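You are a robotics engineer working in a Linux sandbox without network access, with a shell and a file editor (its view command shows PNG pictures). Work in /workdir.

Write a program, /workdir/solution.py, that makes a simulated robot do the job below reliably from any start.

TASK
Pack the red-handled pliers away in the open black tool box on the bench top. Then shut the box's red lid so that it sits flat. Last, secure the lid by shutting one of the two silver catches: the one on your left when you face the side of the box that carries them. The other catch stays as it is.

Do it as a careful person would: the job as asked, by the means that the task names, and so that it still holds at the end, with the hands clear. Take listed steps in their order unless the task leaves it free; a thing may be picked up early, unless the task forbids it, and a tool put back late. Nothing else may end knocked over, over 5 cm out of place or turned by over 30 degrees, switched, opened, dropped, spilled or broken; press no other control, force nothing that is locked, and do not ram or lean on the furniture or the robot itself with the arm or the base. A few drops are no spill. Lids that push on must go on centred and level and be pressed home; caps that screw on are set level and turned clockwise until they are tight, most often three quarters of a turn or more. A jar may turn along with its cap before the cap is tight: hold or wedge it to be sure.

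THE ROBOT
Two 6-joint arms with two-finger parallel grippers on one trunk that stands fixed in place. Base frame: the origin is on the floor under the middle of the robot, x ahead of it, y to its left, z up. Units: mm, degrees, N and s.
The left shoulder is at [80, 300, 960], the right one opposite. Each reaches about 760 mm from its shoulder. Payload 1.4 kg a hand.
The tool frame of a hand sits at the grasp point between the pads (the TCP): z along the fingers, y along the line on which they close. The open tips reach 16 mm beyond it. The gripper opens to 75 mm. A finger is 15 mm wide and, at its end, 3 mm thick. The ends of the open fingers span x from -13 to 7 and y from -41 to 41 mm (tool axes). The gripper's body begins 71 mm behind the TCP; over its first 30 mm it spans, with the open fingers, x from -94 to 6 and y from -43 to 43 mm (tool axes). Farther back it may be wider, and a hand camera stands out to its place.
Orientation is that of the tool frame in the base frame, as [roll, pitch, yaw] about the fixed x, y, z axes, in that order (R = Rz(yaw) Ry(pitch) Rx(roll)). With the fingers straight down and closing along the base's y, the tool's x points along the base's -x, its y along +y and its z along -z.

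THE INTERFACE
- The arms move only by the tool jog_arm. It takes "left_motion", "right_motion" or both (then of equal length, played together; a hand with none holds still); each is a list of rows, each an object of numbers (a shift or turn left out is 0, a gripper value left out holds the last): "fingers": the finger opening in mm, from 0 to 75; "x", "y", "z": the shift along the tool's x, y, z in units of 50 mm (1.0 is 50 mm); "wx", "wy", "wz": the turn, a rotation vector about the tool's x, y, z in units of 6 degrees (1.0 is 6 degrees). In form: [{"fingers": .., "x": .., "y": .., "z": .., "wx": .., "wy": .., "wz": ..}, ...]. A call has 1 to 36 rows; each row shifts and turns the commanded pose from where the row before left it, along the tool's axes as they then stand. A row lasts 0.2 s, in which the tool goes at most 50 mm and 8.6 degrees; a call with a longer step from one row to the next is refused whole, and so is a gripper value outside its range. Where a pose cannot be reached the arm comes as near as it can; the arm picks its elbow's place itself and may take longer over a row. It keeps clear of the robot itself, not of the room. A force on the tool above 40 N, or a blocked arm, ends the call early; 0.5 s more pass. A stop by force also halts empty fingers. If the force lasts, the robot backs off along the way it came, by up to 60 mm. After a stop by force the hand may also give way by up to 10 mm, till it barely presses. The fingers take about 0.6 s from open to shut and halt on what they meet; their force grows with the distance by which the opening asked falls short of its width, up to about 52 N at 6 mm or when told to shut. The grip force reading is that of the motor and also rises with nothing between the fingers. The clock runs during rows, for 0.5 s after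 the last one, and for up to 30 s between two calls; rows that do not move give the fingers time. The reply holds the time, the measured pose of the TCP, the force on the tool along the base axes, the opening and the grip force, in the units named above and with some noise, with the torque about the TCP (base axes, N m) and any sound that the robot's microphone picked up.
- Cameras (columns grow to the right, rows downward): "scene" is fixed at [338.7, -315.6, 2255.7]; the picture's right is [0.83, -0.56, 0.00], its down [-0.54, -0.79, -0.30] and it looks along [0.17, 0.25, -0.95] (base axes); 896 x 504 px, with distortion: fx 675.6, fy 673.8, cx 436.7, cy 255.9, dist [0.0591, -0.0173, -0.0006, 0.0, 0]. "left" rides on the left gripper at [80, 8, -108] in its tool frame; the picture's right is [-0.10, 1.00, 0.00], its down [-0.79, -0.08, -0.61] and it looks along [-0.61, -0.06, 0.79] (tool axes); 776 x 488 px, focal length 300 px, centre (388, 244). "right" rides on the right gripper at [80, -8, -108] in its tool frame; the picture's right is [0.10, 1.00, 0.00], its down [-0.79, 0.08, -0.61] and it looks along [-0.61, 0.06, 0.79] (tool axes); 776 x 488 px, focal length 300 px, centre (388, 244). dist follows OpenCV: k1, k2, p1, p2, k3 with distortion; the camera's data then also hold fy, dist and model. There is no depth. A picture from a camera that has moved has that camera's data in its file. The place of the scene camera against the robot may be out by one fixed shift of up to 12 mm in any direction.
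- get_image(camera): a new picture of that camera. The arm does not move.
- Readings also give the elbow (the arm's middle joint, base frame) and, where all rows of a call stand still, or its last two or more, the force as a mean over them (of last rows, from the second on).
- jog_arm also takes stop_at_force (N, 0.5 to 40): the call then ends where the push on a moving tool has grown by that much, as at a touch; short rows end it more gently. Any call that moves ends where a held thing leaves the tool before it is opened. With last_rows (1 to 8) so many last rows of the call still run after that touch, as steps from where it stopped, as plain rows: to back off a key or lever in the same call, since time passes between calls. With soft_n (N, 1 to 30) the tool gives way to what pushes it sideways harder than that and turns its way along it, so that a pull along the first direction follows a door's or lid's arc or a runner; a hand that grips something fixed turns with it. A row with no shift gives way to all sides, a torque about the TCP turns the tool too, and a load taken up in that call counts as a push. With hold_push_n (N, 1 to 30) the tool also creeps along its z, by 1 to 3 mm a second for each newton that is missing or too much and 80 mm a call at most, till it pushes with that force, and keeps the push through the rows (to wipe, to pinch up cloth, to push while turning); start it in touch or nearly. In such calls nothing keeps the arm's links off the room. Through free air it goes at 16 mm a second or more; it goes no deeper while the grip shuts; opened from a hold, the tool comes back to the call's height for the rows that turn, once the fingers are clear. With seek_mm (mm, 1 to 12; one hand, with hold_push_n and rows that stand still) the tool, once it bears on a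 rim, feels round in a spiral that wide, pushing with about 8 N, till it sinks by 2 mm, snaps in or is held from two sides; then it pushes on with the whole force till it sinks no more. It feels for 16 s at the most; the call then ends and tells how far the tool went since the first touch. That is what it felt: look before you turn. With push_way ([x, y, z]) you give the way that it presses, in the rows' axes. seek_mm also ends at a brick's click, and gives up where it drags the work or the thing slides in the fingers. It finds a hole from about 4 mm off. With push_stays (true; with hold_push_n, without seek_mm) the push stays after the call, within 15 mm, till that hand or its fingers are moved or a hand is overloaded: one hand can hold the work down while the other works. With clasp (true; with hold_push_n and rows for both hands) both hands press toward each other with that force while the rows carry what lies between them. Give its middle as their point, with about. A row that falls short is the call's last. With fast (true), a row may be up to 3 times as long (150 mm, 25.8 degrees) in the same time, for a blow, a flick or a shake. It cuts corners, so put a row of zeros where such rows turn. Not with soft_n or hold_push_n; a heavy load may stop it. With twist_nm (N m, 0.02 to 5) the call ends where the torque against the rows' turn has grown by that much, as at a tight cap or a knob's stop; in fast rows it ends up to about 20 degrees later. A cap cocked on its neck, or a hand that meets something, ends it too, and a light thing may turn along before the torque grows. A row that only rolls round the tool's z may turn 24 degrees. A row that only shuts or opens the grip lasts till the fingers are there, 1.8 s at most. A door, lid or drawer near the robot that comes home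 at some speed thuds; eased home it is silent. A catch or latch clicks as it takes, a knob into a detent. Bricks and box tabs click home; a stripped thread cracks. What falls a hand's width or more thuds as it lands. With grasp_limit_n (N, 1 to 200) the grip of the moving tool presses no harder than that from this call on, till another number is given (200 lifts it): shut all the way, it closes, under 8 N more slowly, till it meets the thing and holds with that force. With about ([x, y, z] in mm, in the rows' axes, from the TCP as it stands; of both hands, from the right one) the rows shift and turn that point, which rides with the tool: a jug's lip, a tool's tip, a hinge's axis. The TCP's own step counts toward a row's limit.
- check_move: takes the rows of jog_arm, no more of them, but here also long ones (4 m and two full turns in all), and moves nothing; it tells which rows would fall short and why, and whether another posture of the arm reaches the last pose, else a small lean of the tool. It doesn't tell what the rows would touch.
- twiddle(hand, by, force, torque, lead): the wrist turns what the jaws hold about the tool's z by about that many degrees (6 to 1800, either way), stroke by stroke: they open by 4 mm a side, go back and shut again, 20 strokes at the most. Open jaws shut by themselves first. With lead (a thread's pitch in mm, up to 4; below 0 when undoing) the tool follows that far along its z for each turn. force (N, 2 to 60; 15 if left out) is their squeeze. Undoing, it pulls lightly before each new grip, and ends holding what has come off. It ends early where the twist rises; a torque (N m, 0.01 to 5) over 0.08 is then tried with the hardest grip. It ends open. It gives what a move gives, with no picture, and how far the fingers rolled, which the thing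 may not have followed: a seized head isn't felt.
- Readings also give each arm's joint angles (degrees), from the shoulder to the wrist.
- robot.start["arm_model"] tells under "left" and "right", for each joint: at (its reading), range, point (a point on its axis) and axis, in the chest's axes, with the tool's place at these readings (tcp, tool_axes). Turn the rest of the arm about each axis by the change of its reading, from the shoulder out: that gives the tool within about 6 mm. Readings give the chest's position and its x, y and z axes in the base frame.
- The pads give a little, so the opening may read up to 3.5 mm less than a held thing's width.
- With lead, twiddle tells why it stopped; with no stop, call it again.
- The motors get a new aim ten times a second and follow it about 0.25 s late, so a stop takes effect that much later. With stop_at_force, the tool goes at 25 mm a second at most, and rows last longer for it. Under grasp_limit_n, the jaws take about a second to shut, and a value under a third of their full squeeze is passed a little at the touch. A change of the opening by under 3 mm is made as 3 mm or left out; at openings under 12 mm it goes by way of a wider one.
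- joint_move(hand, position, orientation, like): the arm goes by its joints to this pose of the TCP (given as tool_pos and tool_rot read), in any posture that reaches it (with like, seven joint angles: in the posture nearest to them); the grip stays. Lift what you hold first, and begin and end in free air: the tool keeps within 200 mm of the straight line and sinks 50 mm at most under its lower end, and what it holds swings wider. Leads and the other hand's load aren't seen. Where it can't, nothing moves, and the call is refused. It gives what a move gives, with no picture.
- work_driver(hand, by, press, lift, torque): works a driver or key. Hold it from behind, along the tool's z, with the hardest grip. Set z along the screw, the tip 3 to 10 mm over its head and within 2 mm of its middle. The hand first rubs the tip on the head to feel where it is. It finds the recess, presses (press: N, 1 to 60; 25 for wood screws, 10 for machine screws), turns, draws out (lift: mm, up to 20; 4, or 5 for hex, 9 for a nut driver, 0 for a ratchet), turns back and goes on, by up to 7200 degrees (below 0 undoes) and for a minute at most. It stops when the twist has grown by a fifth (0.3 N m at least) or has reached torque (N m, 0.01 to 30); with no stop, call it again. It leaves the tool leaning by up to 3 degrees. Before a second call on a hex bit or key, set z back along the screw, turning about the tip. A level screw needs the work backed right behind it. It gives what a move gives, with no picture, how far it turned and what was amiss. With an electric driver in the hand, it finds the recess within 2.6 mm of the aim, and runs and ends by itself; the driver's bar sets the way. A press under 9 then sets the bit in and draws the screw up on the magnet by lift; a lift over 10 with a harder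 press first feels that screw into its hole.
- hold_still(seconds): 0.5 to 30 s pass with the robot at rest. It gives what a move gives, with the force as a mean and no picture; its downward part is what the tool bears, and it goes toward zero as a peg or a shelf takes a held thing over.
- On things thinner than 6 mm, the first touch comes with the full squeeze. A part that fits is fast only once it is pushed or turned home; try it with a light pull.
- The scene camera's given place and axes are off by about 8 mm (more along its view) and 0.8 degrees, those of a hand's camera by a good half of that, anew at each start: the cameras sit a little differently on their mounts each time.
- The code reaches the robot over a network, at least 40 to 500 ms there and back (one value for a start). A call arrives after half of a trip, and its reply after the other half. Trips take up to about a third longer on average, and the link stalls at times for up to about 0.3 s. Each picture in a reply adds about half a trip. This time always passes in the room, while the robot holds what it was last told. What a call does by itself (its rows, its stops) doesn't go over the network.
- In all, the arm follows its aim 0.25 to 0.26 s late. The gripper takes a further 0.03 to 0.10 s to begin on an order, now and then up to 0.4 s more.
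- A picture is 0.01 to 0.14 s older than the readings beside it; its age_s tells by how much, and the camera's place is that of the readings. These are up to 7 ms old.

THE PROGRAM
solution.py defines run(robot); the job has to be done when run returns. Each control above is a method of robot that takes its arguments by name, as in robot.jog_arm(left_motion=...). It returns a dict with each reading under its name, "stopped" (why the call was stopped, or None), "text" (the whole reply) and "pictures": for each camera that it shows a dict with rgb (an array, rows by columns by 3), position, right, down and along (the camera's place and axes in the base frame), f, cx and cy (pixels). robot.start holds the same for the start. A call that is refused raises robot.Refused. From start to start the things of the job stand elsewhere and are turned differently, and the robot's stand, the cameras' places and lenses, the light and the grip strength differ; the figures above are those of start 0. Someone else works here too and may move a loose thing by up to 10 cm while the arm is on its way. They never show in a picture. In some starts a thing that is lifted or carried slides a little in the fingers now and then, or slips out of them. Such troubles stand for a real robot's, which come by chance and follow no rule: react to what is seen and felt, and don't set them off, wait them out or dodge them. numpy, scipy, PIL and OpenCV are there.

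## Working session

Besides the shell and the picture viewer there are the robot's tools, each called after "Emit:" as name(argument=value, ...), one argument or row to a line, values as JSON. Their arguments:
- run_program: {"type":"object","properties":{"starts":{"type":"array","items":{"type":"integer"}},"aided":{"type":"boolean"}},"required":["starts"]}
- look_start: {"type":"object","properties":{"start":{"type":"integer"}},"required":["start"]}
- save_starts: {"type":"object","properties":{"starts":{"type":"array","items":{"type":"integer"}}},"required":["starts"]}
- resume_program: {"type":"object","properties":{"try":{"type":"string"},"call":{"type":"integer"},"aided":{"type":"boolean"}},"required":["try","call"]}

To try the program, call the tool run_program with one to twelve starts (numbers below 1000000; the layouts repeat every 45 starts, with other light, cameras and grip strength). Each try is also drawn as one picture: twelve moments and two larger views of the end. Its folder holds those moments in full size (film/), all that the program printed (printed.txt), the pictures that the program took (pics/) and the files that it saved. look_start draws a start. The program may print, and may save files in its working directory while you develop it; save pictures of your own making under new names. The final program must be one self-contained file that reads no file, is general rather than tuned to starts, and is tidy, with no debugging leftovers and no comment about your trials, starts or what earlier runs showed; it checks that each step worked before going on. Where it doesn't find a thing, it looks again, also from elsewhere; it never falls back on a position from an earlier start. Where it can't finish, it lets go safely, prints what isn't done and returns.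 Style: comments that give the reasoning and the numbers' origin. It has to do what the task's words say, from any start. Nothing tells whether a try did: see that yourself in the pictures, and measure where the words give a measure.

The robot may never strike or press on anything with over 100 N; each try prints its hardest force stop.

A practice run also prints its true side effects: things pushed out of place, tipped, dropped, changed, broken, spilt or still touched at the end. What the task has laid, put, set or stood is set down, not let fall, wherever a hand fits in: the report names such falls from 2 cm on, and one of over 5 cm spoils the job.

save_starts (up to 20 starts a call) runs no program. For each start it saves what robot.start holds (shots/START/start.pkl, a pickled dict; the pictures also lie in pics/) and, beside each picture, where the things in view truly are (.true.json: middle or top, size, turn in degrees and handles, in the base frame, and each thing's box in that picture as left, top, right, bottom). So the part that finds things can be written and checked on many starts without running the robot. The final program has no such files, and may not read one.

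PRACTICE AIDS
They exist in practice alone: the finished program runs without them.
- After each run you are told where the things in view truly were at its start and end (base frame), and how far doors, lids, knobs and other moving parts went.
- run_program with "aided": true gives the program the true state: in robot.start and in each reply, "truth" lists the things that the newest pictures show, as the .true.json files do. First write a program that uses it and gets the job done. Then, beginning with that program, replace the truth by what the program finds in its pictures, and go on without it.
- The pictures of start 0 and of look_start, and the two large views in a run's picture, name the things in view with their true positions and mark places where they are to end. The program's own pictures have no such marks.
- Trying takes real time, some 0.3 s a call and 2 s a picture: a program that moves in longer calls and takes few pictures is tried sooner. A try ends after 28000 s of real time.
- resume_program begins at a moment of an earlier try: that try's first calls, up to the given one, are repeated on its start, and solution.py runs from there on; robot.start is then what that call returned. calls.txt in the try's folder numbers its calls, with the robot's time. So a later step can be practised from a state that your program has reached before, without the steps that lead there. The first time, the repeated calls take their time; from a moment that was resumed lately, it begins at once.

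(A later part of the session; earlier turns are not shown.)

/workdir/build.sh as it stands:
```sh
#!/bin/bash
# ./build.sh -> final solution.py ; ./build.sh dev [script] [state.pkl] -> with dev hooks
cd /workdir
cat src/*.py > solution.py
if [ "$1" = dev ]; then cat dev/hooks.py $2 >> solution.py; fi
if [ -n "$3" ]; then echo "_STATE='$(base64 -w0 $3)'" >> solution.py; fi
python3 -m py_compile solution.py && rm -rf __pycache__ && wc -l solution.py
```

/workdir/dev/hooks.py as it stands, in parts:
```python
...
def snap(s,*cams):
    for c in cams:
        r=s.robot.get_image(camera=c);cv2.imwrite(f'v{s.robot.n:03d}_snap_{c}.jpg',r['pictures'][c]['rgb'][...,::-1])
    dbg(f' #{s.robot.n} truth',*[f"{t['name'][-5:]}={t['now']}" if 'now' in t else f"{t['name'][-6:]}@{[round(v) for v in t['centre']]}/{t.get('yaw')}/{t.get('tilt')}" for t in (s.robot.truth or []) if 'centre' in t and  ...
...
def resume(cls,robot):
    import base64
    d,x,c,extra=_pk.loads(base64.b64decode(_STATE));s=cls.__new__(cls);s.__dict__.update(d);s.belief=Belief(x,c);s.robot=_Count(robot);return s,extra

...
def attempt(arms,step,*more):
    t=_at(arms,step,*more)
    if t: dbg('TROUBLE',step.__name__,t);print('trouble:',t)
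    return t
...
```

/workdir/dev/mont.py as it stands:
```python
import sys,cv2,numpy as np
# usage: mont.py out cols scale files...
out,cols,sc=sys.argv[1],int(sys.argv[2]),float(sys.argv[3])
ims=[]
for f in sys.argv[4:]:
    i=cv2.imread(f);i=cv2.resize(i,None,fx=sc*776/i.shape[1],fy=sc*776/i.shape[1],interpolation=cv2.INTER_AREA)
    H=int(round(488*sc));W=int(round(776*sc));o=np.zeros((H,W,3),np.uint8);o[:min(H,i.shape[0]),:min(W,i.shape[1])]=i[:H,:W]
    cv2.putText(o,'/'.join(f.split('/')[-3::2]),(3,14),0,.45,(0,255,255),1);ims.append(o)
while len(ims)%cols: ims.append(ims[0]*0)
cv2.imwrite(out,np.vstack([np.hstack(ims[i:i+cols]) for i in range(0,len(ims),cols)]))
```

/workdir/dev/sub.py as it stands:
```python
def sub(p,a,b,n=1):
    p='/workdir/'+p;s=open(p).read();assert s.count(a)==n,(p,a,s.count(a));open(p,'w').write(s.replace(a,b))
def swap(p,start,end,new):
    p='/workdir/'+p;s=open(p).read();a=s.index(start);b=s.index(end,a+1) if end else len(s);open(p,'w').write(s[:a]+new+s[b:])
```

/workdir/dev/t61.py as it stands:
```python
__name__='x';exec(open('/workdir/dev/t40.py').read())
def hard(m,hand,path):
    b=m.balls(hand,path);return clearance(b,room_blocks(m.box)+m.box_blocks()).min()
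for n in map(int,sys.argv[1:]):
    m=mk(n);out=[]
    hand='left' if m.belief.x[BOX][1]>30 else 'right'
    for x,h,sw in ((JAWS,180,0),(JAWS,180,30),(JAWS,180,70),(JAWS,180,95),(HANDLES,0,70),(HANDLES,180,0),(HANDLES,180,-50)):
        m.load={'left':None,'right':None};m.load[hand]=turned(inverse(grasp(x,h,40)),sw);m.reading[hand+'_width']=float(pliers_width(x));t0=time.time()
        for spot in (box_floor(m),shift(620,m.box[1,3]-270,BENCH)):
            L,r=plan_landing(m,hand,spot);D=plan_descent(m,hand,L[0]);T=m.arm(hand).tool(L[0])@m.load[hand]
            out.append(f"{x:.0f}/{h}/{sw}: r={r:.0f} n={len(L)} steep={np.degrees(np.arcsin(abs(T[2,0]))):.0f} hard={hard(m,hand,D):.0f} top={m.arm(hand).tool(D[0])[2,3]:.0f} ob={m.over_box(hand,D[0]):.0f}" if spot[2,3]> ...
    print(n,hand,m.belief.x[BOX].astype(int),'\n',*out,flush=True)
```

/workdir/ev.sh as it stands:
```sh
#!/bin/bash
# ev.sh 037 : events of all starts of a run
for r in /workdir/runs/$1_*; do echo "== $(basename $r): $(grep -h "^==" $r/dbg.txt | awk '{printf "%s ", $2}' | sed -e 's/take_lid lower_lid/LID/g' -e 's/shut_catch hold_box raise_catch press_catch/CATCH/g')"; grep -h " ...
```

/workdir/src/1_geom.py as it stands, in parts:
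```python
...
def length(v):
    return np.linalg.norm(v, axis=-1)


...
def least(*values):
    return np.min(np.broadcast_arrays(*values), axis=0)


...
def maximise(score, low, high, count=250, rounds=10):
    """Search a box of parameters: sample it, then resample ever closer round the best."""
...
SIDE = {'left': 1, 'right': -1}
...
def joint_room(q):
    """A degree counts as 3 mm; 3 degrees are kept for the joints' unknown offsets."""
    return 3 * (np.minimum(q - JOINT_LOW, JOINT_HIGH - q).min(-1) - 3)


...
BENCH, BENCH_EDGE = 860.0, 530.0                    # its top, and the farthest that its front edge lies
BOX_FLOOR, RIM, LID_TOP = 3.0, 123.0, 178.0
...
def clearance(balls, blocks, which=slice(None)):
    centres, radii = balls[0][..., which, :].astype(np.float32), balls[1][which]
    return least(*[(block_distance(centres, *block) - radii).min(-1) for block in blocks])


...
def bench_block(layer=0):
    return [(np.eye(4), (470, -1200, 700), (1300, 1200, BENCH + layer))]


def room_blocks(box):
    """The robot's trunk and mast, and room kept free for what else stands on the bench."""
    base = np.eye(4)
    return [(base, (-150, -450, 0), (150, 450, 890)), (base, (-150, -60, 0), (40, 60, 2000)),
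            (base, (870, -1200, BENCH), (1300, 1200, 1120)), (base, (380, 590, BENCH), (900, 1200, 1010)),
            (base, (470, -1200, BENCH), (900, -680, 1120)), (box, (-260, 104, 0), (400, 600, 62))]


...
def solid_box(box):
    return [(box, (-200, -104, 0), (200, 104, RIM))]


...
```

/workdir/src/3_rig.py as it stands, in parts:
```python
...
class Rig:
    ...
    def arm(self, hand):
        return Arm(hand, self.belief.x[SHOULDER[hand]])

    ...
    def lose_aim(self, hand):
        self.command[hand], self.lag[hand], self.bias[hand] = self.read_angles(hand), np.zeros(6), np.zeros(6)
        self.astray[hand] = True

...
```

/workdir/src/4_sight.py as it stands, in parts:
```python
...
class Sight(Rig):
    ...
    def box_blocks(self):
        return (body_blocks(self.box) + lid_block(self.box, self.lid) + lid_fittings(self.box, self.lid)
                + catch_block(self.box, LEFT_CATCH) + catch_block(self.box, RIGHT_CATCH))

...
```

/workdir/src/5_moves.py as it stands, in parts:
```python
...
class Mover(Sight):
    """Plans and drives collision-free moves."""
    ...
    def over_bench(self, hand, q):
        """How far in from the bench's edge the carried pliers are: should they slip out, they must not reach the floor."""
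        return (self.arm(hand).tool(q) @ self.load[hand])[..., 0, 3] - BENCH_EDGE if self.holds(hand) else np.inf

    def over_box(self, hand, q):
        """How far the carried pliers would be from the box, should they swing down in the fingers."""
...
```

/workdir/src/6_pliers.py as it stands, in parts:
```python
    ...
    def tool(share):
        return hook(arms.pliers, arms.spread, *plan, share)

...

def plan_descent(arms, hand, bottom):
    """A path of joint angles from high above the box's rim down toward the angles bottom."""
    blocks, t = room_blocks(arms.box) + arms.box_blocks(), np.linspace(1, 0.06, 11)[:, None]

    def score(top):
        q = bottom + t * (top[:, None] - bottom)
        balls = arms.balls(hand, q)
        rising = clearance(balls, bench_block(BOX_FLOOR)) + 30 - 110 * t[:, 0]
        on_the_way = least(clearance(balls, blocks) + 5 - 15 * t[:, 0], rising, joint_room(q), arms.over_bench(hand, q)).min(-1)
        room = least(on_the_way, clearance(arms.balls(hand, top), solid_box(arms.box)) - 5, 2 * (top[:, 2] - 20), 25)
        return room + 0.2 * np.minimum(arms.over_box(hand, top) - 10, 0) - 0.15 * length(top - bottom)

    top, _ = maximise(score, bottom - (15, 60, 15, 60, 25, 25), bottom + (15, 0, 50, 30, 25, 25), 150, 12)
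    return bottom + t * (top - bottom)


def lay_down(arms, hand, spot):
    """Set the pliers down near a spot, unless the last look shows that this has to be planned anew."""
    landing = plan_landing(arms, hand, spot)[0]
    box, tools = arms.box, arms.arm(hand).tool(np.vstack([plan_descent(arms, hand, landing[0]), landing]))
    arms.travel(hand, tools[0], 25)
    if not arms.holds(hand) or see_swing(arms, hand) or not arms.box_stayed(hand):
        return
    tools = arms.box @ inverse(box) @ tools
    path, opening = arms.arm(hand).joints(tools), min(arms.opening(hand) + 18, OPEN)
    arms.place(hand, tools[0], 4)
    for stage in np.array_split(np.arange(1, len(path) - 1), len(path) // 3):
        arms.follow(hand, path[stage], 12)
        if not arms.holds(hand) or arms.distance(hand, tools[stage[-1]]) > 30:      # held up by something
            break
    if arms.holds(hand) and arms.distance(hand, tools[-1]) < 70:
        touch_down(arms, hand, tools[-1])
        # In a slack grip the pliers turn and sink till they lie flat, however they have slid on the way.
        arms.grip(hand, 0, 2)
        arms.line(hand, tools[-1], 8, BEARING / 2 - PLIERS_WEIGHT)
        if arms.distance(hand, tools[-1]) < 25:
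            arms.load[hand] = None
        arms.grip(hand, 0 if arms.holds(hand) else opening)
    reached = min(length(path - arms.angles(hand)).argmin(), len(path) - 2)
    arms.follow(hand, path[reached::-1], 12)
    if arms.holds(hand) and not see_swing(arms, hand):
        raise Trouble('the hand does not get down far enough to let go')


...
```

```bash
cd /workdir && python3 - <<'EOF'
exec(open('dev/sub.py').read())
sub('src/6_pliers.py',"rising, joint_room(q), arms.over_bench(hand, q)).min(-1)","rising, arms.over_bench(hand, q)).min(-1)")
sub('src/6_pliers.py',"solid_box(arms.box)) - 5, 2 * (top[:, 2] - 20), 25)","solid_box(arms.box)) - 5, joint_room(top), 2 * (top[:, 2] - 20), 25)")
EOF
(python3 dev/t61.py 19 > /tmp/a.txt 2>&1 &) ; python3 dev/t61.py 15; sleep 2; cat /tmp/a.txt; ./build.sh dev
```

```text
15 right [710  -2   0] 
 58/180/0: r=17 n=1 steep=4 hard=20 top=1192 ob=56   bench r=24 n=1 t=1.4
 58/180/30: r=15 n=1 steep=12 hard=25 top=1168 ob=31   bench r=22 n=1 t=1.3
 58/180/70: r=-3 n=7 steep=30 hard=20 top=1501 ob=388   bench r=15 n=7 t=2.1
 58/180/95: r=-5 n=7 steep=40 hard=21 top=1364 ob=230   bench r=14 n=7 t=2.1
 -32/0/70: r=-5 n=7 steep=32 hard=13 top=1503 ob=413   bench r=15 n=7 t=2.2
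 -32/180/0: r=19 n=1 steep=12 hard=22 top=1106 ob=12   bench r=24 n=1 t=1.3
 -32/180/-50: r=4 n=7 steep=51 hard=21 top=1470 ob=388   bench r=14 n=7 t=2.1

19 left [682 130  21] 
 58/180/0: r=18 n=1 steep=10 hard=21 top=1147 ob=11   bench r=23 n=1 t=1.4
 58/180/30: r=15 n=1 steep=12 hard=23 top=1148 ob=10   bench r=22 n=1 t=1.3
 58/180/70: r=9 n=7 steep=39 hard=24 top=1147 ob=10   bench r=15 n=7 t=2.1
 58/180/95: r=8 n=7 steep=49 hard=21 top=1356 ob=222   bench r=14 n=7 t=2.2
 -32/0/70: r=10 n=7 steep=39 hard=21 top=1119 ob=10   bench r=15 n=7 t=2.3
 -32/180/0: r=19 n=1 steep=14 hard=23 top=1104 ob=11   bench r=23 n=1 t=1.4
 -32/180/-50: r=9 n=7 steep=60 hard=21 top=1173 ob=72   bench r=14 n=7 t=2.3

1917 solution.py
```

```bash
cd /workdir && python3 - <<'EOF'
exec(open('dev/sub.py').read())
swap('src/6_pliers.py',"def plan_descent(","def lay_down(",'''def plan_descent(arms, hand, bottom):
    """A path of joint angles from high above the box's rim down toward the angles bottom."""
    blocks, t = room_blocks(arms.box) + arms.box_blocks(), np.linspace(1, 0.06, 11)[:, None]
    wanted = np.minimum(clearance(arms.balls(hand, bottom), blocks) + 50 * t[:, 0], 28)

    def score(top):
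        q = bottom + t * (top[:, None] - bottom)
        balls = arms.balls(hand, q)
        rising = clearance(balls, bench_block(BOX_FLOOR)) + 5 - 110 * t[:, 0]
        on_the_way = least(clearance(balls, blocks) - wanted, rising, arms.over_bench(hand, q) - 25).min(-1)
        above = least(clearance(arms.balls(hand, top), solid_box(arms.box)) - 30, joint_room(top) - 25, 2 * (top[:, 2] - 32))
        return least(on_the_way, above, 0) + 0.2 * np.minimum(arms.over_box(hand, top) - 10, 0) - 0.1 * length(top - bottom)

    top, _ = maximise(score, bottom - (15, 60, 15, 60, 25, 25), bottom + (15, 0, 50, 30, 25, 25), 150, 12)
    return bottom + t * (top - bottom)


''')
EOF
(python3 dev/t61.py 19 24 > /tmp/a.txt 2>&1 &) ; python3 dev/t61.py 15 9; sleep 2; cat /tmp/a.txt; ./build.sh dev
```

```text
15 right [710  -2   0] 
 58/180/0: r=17 n=1 steep=4 hard=20 top=1261 ob=125   bench r=24 n=1 t=1.3
 58/180/30: r=15 n=1 steep=12 hard=25 top=1207 ob=70   bench r=22 n=1 t=1.3
 58/180/70: r=-3 n=7 steep=30 hard=11 top=1147 ob=10   bench r=15 n=7 t=2.0
 58/180/95: r=-5 n=7 steep=40 hard=12 top=1144 ob=10   bench r=14 n=7 t=2.1
 -32/0/70: r=-5 n=7 steep=32 hard=2 top=1168 ob=60   bench r=15 n=7 t=2.0
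 -32/180/0: r=19 n=1 steep=12 hard=25 top=1249 ob=156   bench r=24 n=1 t=1.3
 -32/180/-50: r=4 n=7 steep=51 hard=13 top=1111 ob=11   bench r=14 n=7 t=2.1

9 left [667  70   7] 
 58/180/0: r=23 n=1 steep=2 hard=28 top=1170 ob=34   bench r=22 n=1 t=1.3
 58/180/30: r=15 n=1 steep=13 hard=29 top=1148 ob=10   bench r=22 n=1 t=1.3
 58/180/70: r=14 n=7 steep=32 hard=23 top=1147 ob=10   bench r=15 n=7 t=2.1
 58/180/95: r=14 n=7 steep=50 hard=22 top=1144 ob=10   bench r=12 n=7 t=2.0
 -32/0/70: r=14 n=7 steep=36 hard=28 top=1122 ob=14   bench r=14 n=7 t=2.0
 -32/180/0: r=23 n=1 steep=4 hard=28 top=1157 ob=64   bench r=22 n=1 t=1.3
 -32/180/-50: r=10 n=7 steep=80 hard=18 top=1145 ob=44   bench r=13 n=7 t=2.0

19 left [682 130  21] 
 58/180/0: r=18 n=1 steep=10 hard=23 top=1336 ob=201   bench r=23 n=1 t=1.3
 58/180/30: r=15 n=1 steep=12 hard=24 top=1195 ob=57   bench r=22 n=1 t=1.3
 58/180/70: r=9 n=7 steep=39 hard=24 top=1147 ob=10   bench r=15 n=7 t=2.1
 58/180/95: r=8 n=7 steep=49 hard=14 top=1145 ob=11   bench r=14 n=7 t=2.1
 -32/0/70: r=10 n=7 steep=39 hard=20 top=1119 ob=10   bench r=15 n=7 t=2.0
 -32/180/0: r=19 n=1 steep=14 hard=25 top=1184 ob=90   bench r=23 n=1 t=1.3
 -32/180/-50: r=9 n=7 steep=60 hard=19 top=1133 ob=32   bench r=14 n=7 t=2.1

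24 right [684 -37   4] 
 58/180/0: r=23 n=1 steep=6 hard=27 top=1151 ob=15   bench r=24 n=1 t=1.3
 58/180/30: r=15 n=1 steep=13 hard=29 top=1148 ob=10   bench r=22 n=1 t=1.3
 58/180/70: r=14 n=7 steep=31 hard=22 top=1146 ob=10   bench r=14 n=7 t=2.2
 58/180/95: r=13 n=7 steep=48 hard=22 top=1146 ob=12   bench r=14 n=7 t=2.0
 -32/0/70: r=14 n=7 steep=36 hard=26 top=1124 ob=16   bench r=15 n=7 t=2.0
 -32/180/0: r=23 n=1 steep=5 hard=27 top=1104 ob=10   bench r=24 n=1 t=1.3
 -32/180/-50: r=9 n=7 steep=58 hard=19 top=1122 ob=21   bench r=14 n=7 t=2.0

1918 solution.py
```

```bash
cd /workdir && sed -i 's/blocks) + 50 \* t\[:, 0\], 28)/blocks) - 2 + 25 * t[:, 0], 28)/' src/6_pliers.py && (python3 dev/t61.py 19 > /tmp/a.txt 2>&1 &) ; cd /workdir; python3 dev/t61.py 15; sleep 2; cat /tmp/a.txt; ./build.sh dev;  timeout 500 python3 dev/sim.py 15
```

```text
15 right [710  -2   0] 
 58/180/0: r=17 n=1 steep=4 hard=19 top=1242 ob=106   bench r=24 n=1 t=1.3
 58/180/30: r=15 n=1 steep=12 hard=26 top=1309 ob=172   bench r=22 n=1 t=1.3
 58/180/70: r=-3 n=7 steep=30 hard=11 top=1147 ob=10   bench r=15 n=7 t=2.0
 58/180/95: r=-5 n=7 steep=40 hard=11 top=1144 ob=10   bench r=14 n=7 t=2.0
 -32/0/70: r=-5 n=7 steep=32 hard=0 top=1118 ob=10   bench r=15 n=7 t=2.0
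 -32/180/0: r=19 n=1 steep=12 hard=22 top=1104 ob=11   bench r=24 n=1 t=1.3
 -32/180/-50: r=4 n=7 steep=51 hard=11 top=1111 ob=10   bench r=14 n=7 t=2.1

19 left [682 130  21] 
 58/180/0: r=18 n=1 steep=10 hard=21 top=1176 ob=40   bench r=23 n=1 t=1.3
 58/180/30: r=15 n=1 steep=12 hard=23 top=1148 ob=10   bench r=22 n=1 t=1.3
 58/180/70: r=9 n=7 steep=39 hard=24 top=1147 ob=10   bench r=15 n=7 t=2.0
 58/180/95: r=8 n=7 steep=49 hard=13 top=1144 ob=10   bench r=14 n=7 t=2.0
 -32/0/70: r=10 n=7 steep=39 hard=19 top=1118 ob=10   bench r=15 n=7 t=2.0
 -32/180/0: r=19 n=1 steep=14 hard=23 top=1104 ob=10   bench r=23 n=1 t=1.3
 -32/180/-50: r=9 n=7 steep=60 hard=17 top=1127 ob=26   bench r=14 n=7 t=2.1

1918 solution.py
15 dry ok 17.9
```

```bash
cd /workdir && python3 - <<'EOF'
exec(open('dev/sub.py').read())
sub('src/6_pliers.py',"        return least(on_the_way, above, 0) + 0.2 * np.minimum(arms.over_box(hand, top) - 10, 0) - 0.1 * length(top - bottom)\n",
"""        effort = 0.03 * (arms.arm(hand).tool(top)[:, 2, 3] - BENCH) + 0.03 * length(top - bottom)
        return least(on_the_way, above, 0) + 0.2 * np.minimum(arms.over_box(hand, top) - 10, 0) - effort
""")
EOF
(python3 dev/t61.py 19 > /tmp/a.txt 2>&1 &) ; python3 dev/t61.py 15; sleep 2; cat /tmp/a.txt; ./build.sh dev;  timeout 500 python3 dev/sim.py 15
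```

```text
15 right [710  -2   0] 
 58/180/0: r=17 n=1 steep=4 hard=20 top=1154 ob=18   bench r=24 n=1 t=1.2
 58/180/30: r=15 n=1 steep=12 hard=25 top=1150 ob=13   bench r=22 n=1 t=1.2
 58/180/70: r=-3 n=7 steep=30 hard=7 top=1108 ob=10   bench r=15 n=7 t=1.9
 58/180/95: r=-5 n=7 steep=40 hard=8 top=1109 ob=10   bench r=14 n=7 t=1.9
 -32/0/70: r=-5 n=7 steep=32 hard=-1 top=1118 ob=10   bench r=15 n=7 t=1.8
 -32/180/0: r=19 n=1 steep=12 hard=22 top=1103 ob=10   bench r=24 n=1 t=1.1
 -32/180/-50: r=4 n=7 steep=51 hard=11 top=1111 ob=10   bench r=14 n=7 t=1.7

19 left [682 130  21] 
 58/180/0: r=18 n=1 steep=10 hard=21 top=1146 ob=10   bench r=23 n=1 t=1.2
 58/180/30: r=15 n=1 steep=12 hard=23 top=1148 ob=10   bench r=22 n=1 t=1.2
 58/180/70: r=9 n=7 steep=39 hard=25 top=1147 ob=10   bench r=15 n=7 t=1.9
 58/180/95: r=8 n=7 steep=49 hard=14 top=1144 ob=10   bench r=14 n=7 t=1.9
 -32/0/70: r=10 n=7 steep=39 hard=21 top=1118 ob=10   bench r=15 n=7 t=1.8
 -32/180/0: r=19 n=1 steep=14 hard=23 top=1104 ob=10   bench r=23 n=1 t=1.1
 -32/180/-50: r=9 n=7 steep=60 hard=17 top=1123 ob=22   bench r=14 n=7 t=1.7

1919 solution.py
15 dry ok 15.4
```

Emit:
run_program(
  starts=[60,48,15,3,59,69],
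  aided=true,
)

```text
start 60: the program ran to its end; ended at 290 s after 107 calls; force stops 0; side effects: none; picture: runs/043_start60/film.png
truly, at the start (base frame, mm): pliers middle [670.0, -211.0, 868.0], turned -120.0 degrees; tool box top [710.0, -2.0, 863.0], turned 0.0 degrees; tool box lid middle [710.0, 173.0, 1078.0], turned to 105.0 degrees (shut 0.0, open 105.0); tool box left catch middle [598.0, -145.0, 939.0], turned to 90.0 degrees (shut 0.0, open 90.0); rubber mallet middle [650.0, 450.0, 889.0], turned -80.0 degrees; oily hose clamp middle [680.0, -476.0, 866.0], turned 0.0 degrees; oily hose clamp middle [680.0, -606.0, 866.0], turned 0.0 degrees; tool box middle [710.0, -2.0, 921.0], turned 0.0 degrees
truly, at the end (base frame, mm): tool box lid middle [710.0, -6.0, 1026.0], turned to -0.0 degrees (shut 0.0, open 105.0); tool box left catch middle [598.0, -123.0, 986.0], turned to 0.0 degrees (shut 0.0, open 90.0); rubber mallet middle [650.0, 450.0, 889.0], turned -80.0 degrees; oily hose clamp middle [680.0, -476.0, 866.0], turned 0.0 degrees
truly, parts that move: tool box lid turns from 0 (shut) to 105 (open) degrees: 105 at the start, -0 to 105 on the way, -0 at the end; tool box left catch turns from 0 (shut) to 90 (open) degrees: 90 at the start, -0 to 90 on the way, 0 at the end; tool box right catch turns from 0 (shut) to 90 (open) degrees: 90 at the start, 90 to 90 on the way, 90 at the end

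start 48: the program ran to its end; ended at 352 s after 154 calls; force stops 0; side effects: none; picture: runs/043_start48/film.png
truly, at the start (base frame, mm): pliers middle [578.0, -325.0, 868.0], turned 29.0 degrees; tool box top [668.0, 122.0, 863.0], turned -12.0 degrees; tool box lid middle [704.0, 294.0, 1078.0], turned to 105.0 degrees (shut 0.0, open 105.0); tool box left catch middle [529.0, 5.0, 939.0], turned to 90.0 degrees (shut 0.0, open 90.0); oily hose clamp middle [630.0, -476.0, 866.0], turned 0.0 degrees; rubber mallet middle [600.0, 450.0, 889.0], turned -80.0 degrees; oily hose clamp middle [630.0, -606.0, 866.0], turned 0.0 degrees; tool box middle [668.0, 122.0, 921.0], turned -12.0 degrees; tool box right catch middle [748.0, -41.0, 939.0], turned to 90.0 degrees (shut 0.0, open 90.0)
truly, at the end (base frame, mm): tool box lid middle [667.0, 117.0, 1026.0], turned to -0.0 degrees (shut 0.0, open 105.0); tool box left catch middle [534.0, 26.0, 986.0], turned to 0.0 degrees (shut 0.0, open 90.0); rubber mallet middle [600.0, 450.0, 889.0], turned -80.0 degrees; oily hose clamp middle [630.0, -476.0, 866.0], turned 0.0 degrees
truly, parts that move: tool box lid turns from 0 (shut) to 105 (open) degrees: 105 at the start, -0 to 105 on the way, -0 at the end; tool box left catch turns from 0 (shut) to 90 (open) degrees: 90 at the start, -0 to 90 on the way, 0 at the end; tool box right catch turns from 0 (shut) to 90 (open) degrees: 90 at the start, 90 to 90 on the way, 90 at the end; vice jaw slides from 0 (shut) to 80 (open) mm: -0 at the start, -0 to -0 on the way, -0 at the end; vice screw bar turns from 0 (shut) to 200 (open) degrees: -0 at the start, -0 to -0 on the way, -0 at the end; ultrasonic bath timer knob turns from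 0 (shut) to 270 (open) degrees: 0 at the start, 0 to 0 on the way, 0 at the end; ultrasonic bath power button slides from 0 (shut) to 2 (open) mm: -0 at the start, -0 to -0 on the way, -0 at the end; spray bottle trigger turns from 0 (shut) to 20 (open) degrees: -0 at the start, -0 to -0 on the way, -0 at the end

start 15: the program ran to its end; ended at 268 s after 105 calls; force stops 0; side effects: none; picture: runs/043_start15/film.png
truly, at the start (base frame, mm): pliers middle [670.0, -211.0, 868.0], turned -120.0 degrees; tool box top [710.0, -2.0, 863.0], turned 0.0 degrees; tool box lid middle [710.0, 173.0, 1078.0], turned to 105.0 degrees (shut 0.0, open 105.0); tool box left catch middle [598.0, -145.0, 939.0], turned to 90.0 degrees (shut 0.0, open 90.0); rubber mallet middle [650.0, 450.0, 889.0], turned -80.0 degrees; oily hose clamp middle [680.0, -476.0, 866.0], turned 0.0 degrees; oily hose clamp middle [680.0, -606.0, 866.0], turned 0.0 degrees; tool box middle [710.0, -2.0, 921.0], turned 0.0 degrees
truly, at the end (base frame, mm): tool box lid middle [710.0, -6.0, 1026.0], turned to -0.0 degrees (shut 0.0, open 105.0); tool box left catch middle [598.0, -123.0, 986.0], turned to 0.0 degrees (shut 0.0, open 90.0); rubber mallet middle [650.0, 450.0, 889.0], turned -80.0 degrees; oily hose clamp middle [680.0, -476.0, 866.0], turned 0.0 degrees
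truly, parts that move: tool box lid turns from 0 (shut) to 105 (open) degrees: 105 at the start, -0 to 105 on the way, -0 at the end; tool box left catch turns from 0 (shut) to 90 (open) degrees: 90 at the start, -0 to 90 on the way, 0 at the end; tool box right catch turns from 0 (shut) to 90 (open) degrees: 90 at the start, 90 to 90 on the way, 90 at the end

start 3: the program ran to its end; ended at 309 s after 122 calls; force stops 0; side effects: none; picture: runs/043_start3/film.png
truly, at the start (base frame, mm): pliers middle [578.0, -325.0, 868.0], turned 29.0 degrees; tool box top [668.0, 122.0, 863.0], turned -12.0 degrees; tool box lid middle [704.0, 294.0, 1078.0], turned to 105.0 degrees (shut 0.0, open 105.0); tool box left catch middle [529.0, 5.0, 939.0], turned to 90.0 degrees (shut 0.0, open 90.0); oily hose clamp middle [630.0, -476.0, 866.0], turned 0.0 degrees; rubber mallet middle [600.0, 450.0, 889.0], turned -80.0 degrees; oily hose clamp middle [630.0, -606.0, 866.0], turned 0.0 degrees; tool box middle [668.0, 122.0, 921.0], turned -12.0 degrees; tool box right catch middle [748.0, -41.0, 939.0], turned to 90.0 degrees (shut 0.0, open 90.0)
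truly, at the end (base frame, mm): tool box lid middle [668.0, 116.0, 1026.0], turned to -0.0 degrees (shut 0.0, open 105.0); tool box left catch middle [536.0, 23.0, 986.0], turned to 0.0 degrees (shut 0.0, open 90.0); rubber mallet middle [600.0, 450.0, 889.0], turned -80.0 degrees; oily hose clamp middle [630.0, -476.0, 866.0], turned 0.0 degrees
truly, parts that move: tool box lid turns from 0 (shut) to 105 (open) degrees: 105 at the start, -0 to 105 on the way, -0 at the end; tool box left catch turns from 0 (shut) to 90 (open) degrees: 90 at the start, -0 to 90 on the way, 0 at the end; tool box right catch turns from 0 (shut) to 90 (open) degrees: 90 at the start, 90 to 90 on the way, 90 at the end

start 59: the program ran to its end; ended at 367 s after 146 calls; force stops 0; side effects: none; picture: runs/043_start59/film.png
truly, at the start (base frame, mm): pliers middle [585.0, -245.0, 868.0], turned -61.0 degrees; tool box top [723.0, 64.0, 863.0], turned 2.0 degrees; tool box lid middle [717.0, 239.0, 1078.0], turned to 105.0 degrees (shut 0.0, open 105.0); tool box left catch middle [616.0, -82.0, 939.0], turned to 90.0 degrees (shut 0.0, open 90.0); rubber mallet middle [650.0, 500.0, 889.0], turned -80.0 degrees; oily hose clamp middle [680.0, -556.0, 866.0], turned 0.0 degrees; tool box middle [723.0, 64.0, 921.0], turned 2.0 degrees
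truly, at the end (base frame, mm): tool box lid middle [723.0, 61.0, 1026.0], turned to -0.0 degrees (shut 0.0, open 105.0); tool box left catch middle [615.0, -59.0, 986.0], turned to 0.0 degrees (shut 0.0, open 90.0); rubber mallet middle [650.0, 500.0, 889.0], turned -80.0 degrees
truly, parts that move: tool box lid turns from 0 (shut) to 105 (open) degrees: 105 at the start, -0 to 105 on the way, -0 at the end; tool box left catch turns from 0 (shut) to 90 (open) degrees: 90 at the start, -0 to 90 on the way, 0 at the end; tool box right catch turns from 0 (shut) to 90 (open) degrees: 90 at the start, 90 to 90 on the way, 90 at the end

start 69: the program ran to its end; ended at 318 s after 120 calls; force stops 0; side effects: none; picture: runs/043_start69/film.png
truly, at the start (base frame, mm): pliers middle [737.0, -442.0, 868.0], turned 87.0 degrees; tool box top [684.0, -38.0, 863.0], turned 5.0 degrees; tool box lid middle [670.0, 137.0, 1078.0], turned to 105.0 degrees (shut 0.0, open 105.0); tool box left catch middle [584.0, -189.0, 939.0], turned to 90.0 degrees (shut 0.0, open 90.0); rubber mallet middle [600.0, 450.0, 889.0], turned -80.0 degrees; greasy bearing middle [550.0, -750.0, 866.0], turned 0.0 degrees; oily hose clamp middle [630.0, -606.0, 866.0], turned 0.0 degrees; oily hose clamp middle [630.0, -476.0, 866.0], turned 0.0 degrees; greasy bearing middle [550.0, -810.0, 866.0], turned 0.0 degrees; tool box middle [684.0, -38.0, 921.0], turned 5.0 degrees
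truly, at the end (base frame, mm): tool box lid middle [684.0, -42.0, 1026.0], turned to -0.0 degrees (shut 0.0, open 105.0); tool box left catch middle [582.0, -166.0, 986.0], turned to 0.0 degrees (shut 0.0, open 90.0); rubber mallet middle [600.0, 450.0, 889.0], turned -80.0 degrees; oily hose clamp middle [630.0, -476.0, 866.0], turned 0.0 degrees
truly, parts that move: tool box lid turns from 0 (shut) to 105 (open) degrees: 105 at the start, -0 to 105 on the way, -0 at the end; tool box left catch turns from 0 (shut) to 90 (open) degrees: 90 at the start, -0 to 90 on the way, 0 at the end; tool box right catch turns from 0 (shut) to 90 (open) degrees: 90 at the start, 90 to 90 on the way, 90 at the end; ultrasonic bath timer knob turns from 0 (shut) to 270 (open) degrees: 0 at the start, 0 to 0 on the way, 0 at the end; ultrasonic bath power button slides from 0 (shut) to 2 (open) mm: -0 at the start, -0 to -0 on the way, -0 at the end; spray bottle trigger turns from 0 (shut) to 20 (open) degrees: -0 at the start, -0 to -0 on the way, -0 at the end
```

```bash
cd /workdir; ./ev.sh 043; grep -H "see_swing\|plan_landing" runs/043_*/dbg.txt | sed 's/runs.043_//; s/.dbg.txt//' | cut -c1-150
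```

```text
== 043_start15: pick_up lay_down LID CATCH 
   #99 ['left']  stopped in row 5 (left hand): the held thing left the tool []
 #54 pliers True (65, 92) tries 16 [745.2  13.  157.4] 0 [([767.0, 37.0, 872.0], 159.0)]
== 043_start3: pick_up hand_over lay_down LID CATCH 
 #71 pliers True (61, 92) tries 16 [689.6 103.3 145.9] 1 [([697.0, 101.0, 872.0], 146.0)]
== 043_start48: pick_up pick_up hand_over pick_up hand_over lay_down LID CATCH 
   #51 ['right']  stopped in row 4 (right hand): the held thing left the tool []
   #148 ['left']  stopped in row 5 (left hand): the held thing left the tool []
 #100 pliers True (65, 92) tries 16 [707.3  98.9 152.5] 0 [([708.0, 105.0, 872.0], 152.0)]
== 043_start59: pick_up pick_up pick_up pick_up hand_over lay_down LID CATCH 
   #38 ['right']  stopped in row 9 (right hand): the held thing left the tool []
   #136 ['left', 'right']  stopped in row 7 (right hand): the arm was blocked ['heard: click']
 #94 pliers True (63, 91) tries 16 [647.9  75.8 323. ] 1 [([635.0, 69.0, 872.0], -39.0)]
== 043_start60: pick_up lay_down LID CATCH 
   #101 ['left']  stopped in row 6 (left hand): the held thing left the tool []
 #54 pliers True (58, 92) tries 16 [752.9   2.  160.2] 0 [([764.0, 24.0, 872.0], 161.0)]
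== 043_start69: nudge pick_up lay_down LID CATCH 
   #110 ['left', 'right']  stopped in row 8 (right hand): the arm was blocked ['heard: click']
 #68 pliers True (62, 92) tries 16 [736.2 -24.8 163. ] 1 [([743.0, -16.0, 872.0], 164.0)]
start15:   plan_landing right 22.0 points 1
start15:   plan_landing right 22.0 points 1
start15: #39 see_swing right False best 20 33 as is 23 34 moved [ 0.  0.  0. -0. -0.  0.]
start3:   plan_landing right 0.5 points 1
start3: #39 see_swing right False best 35 78 as is 47 78 moved [ 0.  0. -0.  0. -0.  0.]
start3:   plan_landing left 23.3 points 1
start3:   plan_landing left 23.3 points 1
start3: #53 see_swing left False best 13 22 as is 12 22 moved [ 0. -0.  0. -0.  0. -0.]
start48:   plan_landing right -2.4 points 1
start48:   plan_landing right 0.2 points 1
start48: #70 see_swing right False best 31 78 as is 30 78 moved [ 0.  0. -0.  0. -0.  0.]
start48:   plan_landing left 23.3 points 1
start48:   plan_landing left 23.3 points 1
start48: #84 see_swing left False best 10 29 as is 8 25 moved [ 0. -0.  0. -0.  0. -0.]
start59:   plan_landing right -1.3 points 1
start59: #62 see_swing right False best 43 81 as is 50 81 moved [ 0.  0. -0.  0. -0.  0.]
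start59:   plan_landing left 20.8 points 1
start59:   plan_landing left 20.8 points 1
start59: #77 see_swing left False best 32 46 as is 24 48 moved [-0.  0.  0. -0.  0. -0.]
start60:   plan_landing right 21.5 points 1
start60:   plan_landing right 21.5 points 1
start60: #37 see_swing right False best 19 29 as is 18 27 moved [ 0.  0.  0. -0. -0.  0.]
start69:   plan_landing right 22.5 points 1
start69:   plan_landing right 22.5 points 1
start69: #49 see_swing right False best 15 27 as is 19 28 moved [ 0.  0.  0. -0. -0.  0.]
```

```bash
cd /workdir && cat > dev/x60.py <<'EOF'
def run(robot):
    arms,_=resume(Mover,robot);arms.reading=robot.start
    for h in SIDE: arms.lose_aim(h)
    for _ in range(3):
        if not attempt(arms,pack_pliers): break
        attempt(arms,stand_clear);attempt(arms,Mover.survey)
    snap(arms,'scene')
EOF
./build.sh dev dev/x60.py runs/042_start60/state_35.pkl; sed -n 34,38p runs/042_start60/calls.txt | cut -c1-80; sed -n 55,59p runs/042_start48/calls.txt | cut -c1-80
```

```text
1927 solution.py
34 104.9 s jog_arm
35 105.4 s get_image
36 112.5 s jog_arm
37 113.0 s get_image
38 113.8 s get_image
55 135.6 s jog_arm
56 135.7 s get_image
57 141.3 s jog_arm
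58 141.4 s get_image
59 142.9 s jog_arm
```

Emit:
resume_program(
  try="042_start60",
  call=36,
  aided=true,
)

```text
start 60: the program ran to its end; ended at 204 s after 39 calls; force stops 0; side effects: pliers is still touched; pliers/arm is still touched; picture: runs/044_start60/film.png
truly, at the start (base frame, mm): pliers middle [670.0, -211.0, 868.0], turned -120.0 degrees; tool box top [710.0, -2.0, 863.0], turned 0.0 degrees; tool box lid middle [710.0, 173.0, 1078.0], turned to 105.0 degrees (shut 0.0, open 105.0); tool box left catch middle [598.0, -145.0, 939.0], turned to 90.0 degrees (shut 0.0, open 90.0); rubber mallet middle [650.0, 450.0, 889.0], turned -80.0 degrees; oily hose clamp middle [680.0, -476.0, 866.0], turned 0.0 degrees; oily hose clamp middle [680.0, -606.0, 866.0], turned 0.0 degrees; tool box middle [710.0, -2.0, 921.0], turned 0.0 degrees
truly, at the end (base frame, mm): pliers middle [780.0, -107.0, 1091.0], turned -169.0 degrees; tool box top [710.0, -2.0, 863.0], turned 0.0 degrees; tool box lid middle [710.0, 174.0, 1078.0], turned to 105.0 degrees (shut 0.0, open 105.0); tool box left catch middle [598.0, -145.0, 939.0], turned to 90.0 degrees (shut 0.0, open 90.0); tool box right catch middle [822.0, -145.0, 939.0], turned to 90.0 degrees (shut 0.0, open 90.0); tool box middle [710.0, -2.0, 921.0], turned 0.0 degrees; rubber mallet middle [650.0, 450.0, 889.0], turned -80.0 degrees; oily hose clamp middle [680.0, -476.0, 866.0], turned 0.0 degrees; solenoid valve middle [1029.0, 72.0, 891.0], turned -91.0 degrees
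truly, parts that move: tool box lid turns from 0 (shut) to 105 (open) degrees: 105 at the start, 105 to 105 on the way, 105 at the end; tool box left catch turns from 0 (shut) to 90 (open) degrees: 90 at the start, 90 to 90 on the way, 90 at the end; tool box right catch turns from 0 (shut) to 90 (open) degrees: 90 at the start, 90 to 90 on the way, 90 at the end
trouble: the hand does not get down far enough to let go
trouble: the hand does not get down far enough to let go
trouble: the hand does not get down far enough to let go
```

```bash
cd /workdir && cut -c1-200 runs/044_start60/dbg.txt | sed -e 's/dq \[[^]]*\]//' -e 's/  */ /g' | head -40; ls runs/044_start60
```

```text
 plan_landing right 21.1 points 1
 KEPT 0
== lay_down #0 right 
 plan_landing right 21.1 points 1
 #1 fix_aim right True
 #2 t=122 r to [ 683.2 16.5 1146.7] err [-1. -0.3 -1.3] F [-2.9, -1.2, -1.7] w 23.9 
 #3 see_swing right False best 11 49 as is 0 23 moved [ 0. 0. 0. -0. -0. 0.]
 #4 look right True (37, 51, array([ 0.6, 1. , 1.5, 0.1, -0.5, 0.2, 0. ])) tries 1 box [701.6 -11.8 -0.6] tcp-in-box moved [ 1.1 -0.9 -4.1] [-0.4 0.4 0.2 3.5 1.2 -2.3] [ 1.2 0.3 -1.9]
 #5 t=126 r to [ 682.8 16.5 1146.7] err [ 0.7 -0.6 -9.2] F [6.1, 3.4, 0.0] w 23.9 
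 #7 settle 2x err [-0.2 -0. 1.5]
 #8 t=133 r to [ 693.4 23.6 1072.4] err [-3.1 -5.1 43.8] F [-7.5, -4.4, -0.5] w 23.9 
 #9 t=136 r to [ 682.8 16.5 1146.7] err [-1.1 0.5 -4.1] F [9.3, 4.5, 1.2] w 23.9 
 #10 see_swing right False best 11 78 as is 0 23 moved [ 0. 0. 0. -0. -0. 0.]
TROUBLE pack_pliers the hand does not get down far enough to let go
 #11 look scene True (141, 157, array([ 0.1, 0.1, -0. , 0.1, 0.2, -0. , 0. ])) tries 1 box [702.2 -11.4 -0.6] tcp-in-box moved [-0.6 -0.8 0. ]
 plan_landing right 21.3 points 1
 KEPT 11
== lay_down #11 right 
 plan_landing right 21.3 points 1
 #12 t=142 r to [ 678.6 10.3 1146. ] err [ 2.2 -1.8 -15.4] F [8.1, 4.4, 1.1] w 23.9 
 #13 see_swing right False best 11 53 as is 0 23 moved [ 0. 0. 0. -0. -0. 0.]
 #14 look right True (40, 53, array([ 0.3, 0.2, 0.8, 0.9, -0.4, -0.6, 0. ])) tries 1 box [702.2 -11.7 -0.7] tcp-in-box moved [ 0.1 0.7 -1.3] [-0.4 0.4 0.2 3.8 1.1 -2.6] [ 1.7 0.8 -1.9]
 #15 ['right'] STOP/TEXT stopped in row 6 (right hand): the arm was blocked; the commanded pose is now the measured one []
 #15 t=147 r to [ 678.7 10.1 1146. ] err [ -0.6 -2.4 -38. ] F [-0.8, -1.1, -0.8] w 23.9 
 #15 settle 0x err [ -0.6 -2.4 -38. ]
 #16 fix_aim right True
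 #17 t=150 r to [ 678.7 10.1 1146. ] err [ 1.5 0.9 -3.2] F [7.3, 4.6, 0.8] w 23.9 
 #17 settle 0x err [ 1.5 0.9 -3.2]
 #18 t=154 r to [ 691.8 18.5 1072.1] err [ 1.5 -4.8 23.7] F [-6.2, -2.4, 0.4] w 23.9 
 #19 t=157 r to [697. 22.5 997.4] err [ 15.6 -16.8 91.6] F [-8.6, -7.1, 2.6] w 23.9 
 #20 t=161 r to [ 678.7 10.1 1146. ] err [ 2. 1.3 -15.5] F [6.9, 2.2, -1.8] w 23.9 
 #21 see_swing right False best 6 53 as is 0 24 moved [ 0. 0. 0. -0. -0. 0.]
TROUBLE pack_pliers the hand does not get down far enough to let go
 #22 look scene True (142, 158, array([-0. , 0.1, -0. , 0.1, 0.1, 0. , 0. ])) tries 1 box [702.2 -11.3 -0.7] tcp-in-box moved [0. 0.3 0. ]
 plan_landing right 21.6 points 1
 KEPT 22
== lay_down #22 right 
 plan_landing right 21.6 points 1
 #23 t=168 r to [ 680.4 7.6 1146. ] err [-1.9 0.5 1. ] F [-0.3, -0.9, -0.7] w 23.9 
 #24 see_swing right True best 16 39 as is 0 23 moved [ -2.8 0.5 2.3 -3.7 -100.5 0.1]
calls.txt
dbg.txt
film
film.png
pics
printed.txt
solution.py
state_0.pkl
state_11.pkl
state_22.pkl
state_25.pkl
v003_swing.jpg
v004_right.jpg
v010_swing.jpg
v011_scene.jpg
v013_swing.jpg
v014_right.jpg
v021_swing.jpg
v022_scene.jpg
v024_swing.jpg
v025_snap_scene.jpg
v027_swing.jpg
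v028_right.jpg
v029_scene.jpg
v037_swing.jpg
v038_scene.jpg
v039_snap_scene.jpg
```

```bash
cd /workdir/runs/044_start60 && python3 /workdir/dev/mont.py /tmp/m.png 3 0.8 v003_swing.jpg v010_swing.jpg v024_swing.jpg v027_swing.jpg v011_scene.jpg film/$(ls film | sed -n 3p); cut -c1-200 dbg.txt | sed -e 's/dq \[[^]]*\]//' -e 's/  */ /g' | tail -n +41
```

```text
 #25 truth pliers@[711, 62, 1089]/-130.0/67 x lid=105.0 catch=90.0 ol box@[710, -2, 921]/0.0/0
 plan_landing right 3.9 points 7
 KEPT 25
== lay_down #25 right 
 plan_landing right 3.9 points 7
 #26 t=178 r to [ 695.6 -140.5 1113.5] err [ 1.6 -2.2 -2. ] F [-0.1, -0.7, -0.5] w 23.8 
 #27 see_swing right False best 17 28 as is 7 57 moved [ 0. 0. 0. -0. 0. 0.]
 #28 look right False (0, 0, array([0., 0., 0., 0., 0., 0., 0.])) tries 1 box [702.2 -11.3 -0.7] tcp-in-box moved [0. 0. 0.] [-0.4 0.4 0.2 3.8 1.1 -2.6] [ 1.8 0.7 -1.9]
 #29 look scene True (117, 143, array([-0. , -0. , 0. , 0.1, 0.1, -0. , 0. ])) tries 1 box [702.2 -11.4 -0.7] tcp-in-box moved [-0. -0. 0.]
 #30 t=183 r to [ 695.7 -140.5 1113.5] err [ 1.1 -1.7 -4.7] F [1.4, -0.4, -1.3] w 23.8 
 #31 settle 1x err [ 0.2 1. -2.8]
 #32 t=187 r to [ 700.5 -110. 1074.9] err [-1.2 0.3 0.7] F [-2.4, -1.5, -1.2] w 23.8 
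 #33 t=190 r to [ 699.1 -81.3 1033.7] err [-2. 1.2 -0.6] F [-2.1, -2.6, -1.2] w 23.8 
 #34 t=192 r to [691.3 -55.2 991.1] err [-0.7 -1. 8.2] F [-1.6, -1.6, -0.6] w 23.8 
 #35 t=195 r to [676.5 -32.7 956.3] err [ 8.7 -11.6 41.3] F [2.0, -0.3, 2.0] w 23.8 
 #36 t=200 r to [ 695.7 -140.5 1113.5] err [ 0.4 3.3 -9. ] F [2.0, 1.9, -3.7] w 23.8 
 #37 see_swing right False best 14 28 as is 6 55 moved [ 0. 0. 0. -0. 0. 0.]
TROUBLE pack_pliers the hand does not get down far enough to let go
 #38 look scene True (115, 142, array([-0. , -0. , 0.1, 0. , 0. , -0. , 0. ])) tries 1 box [702.3 -11.5 -0.7] tcp-in-box moved [-0. -0.1 0. ]
 #39 truth pliers@[780, -107, 1091]/-169.0/73 x lid=105.0 catch=90.0 ol box@[710, -2, 921]/0.0/0
```

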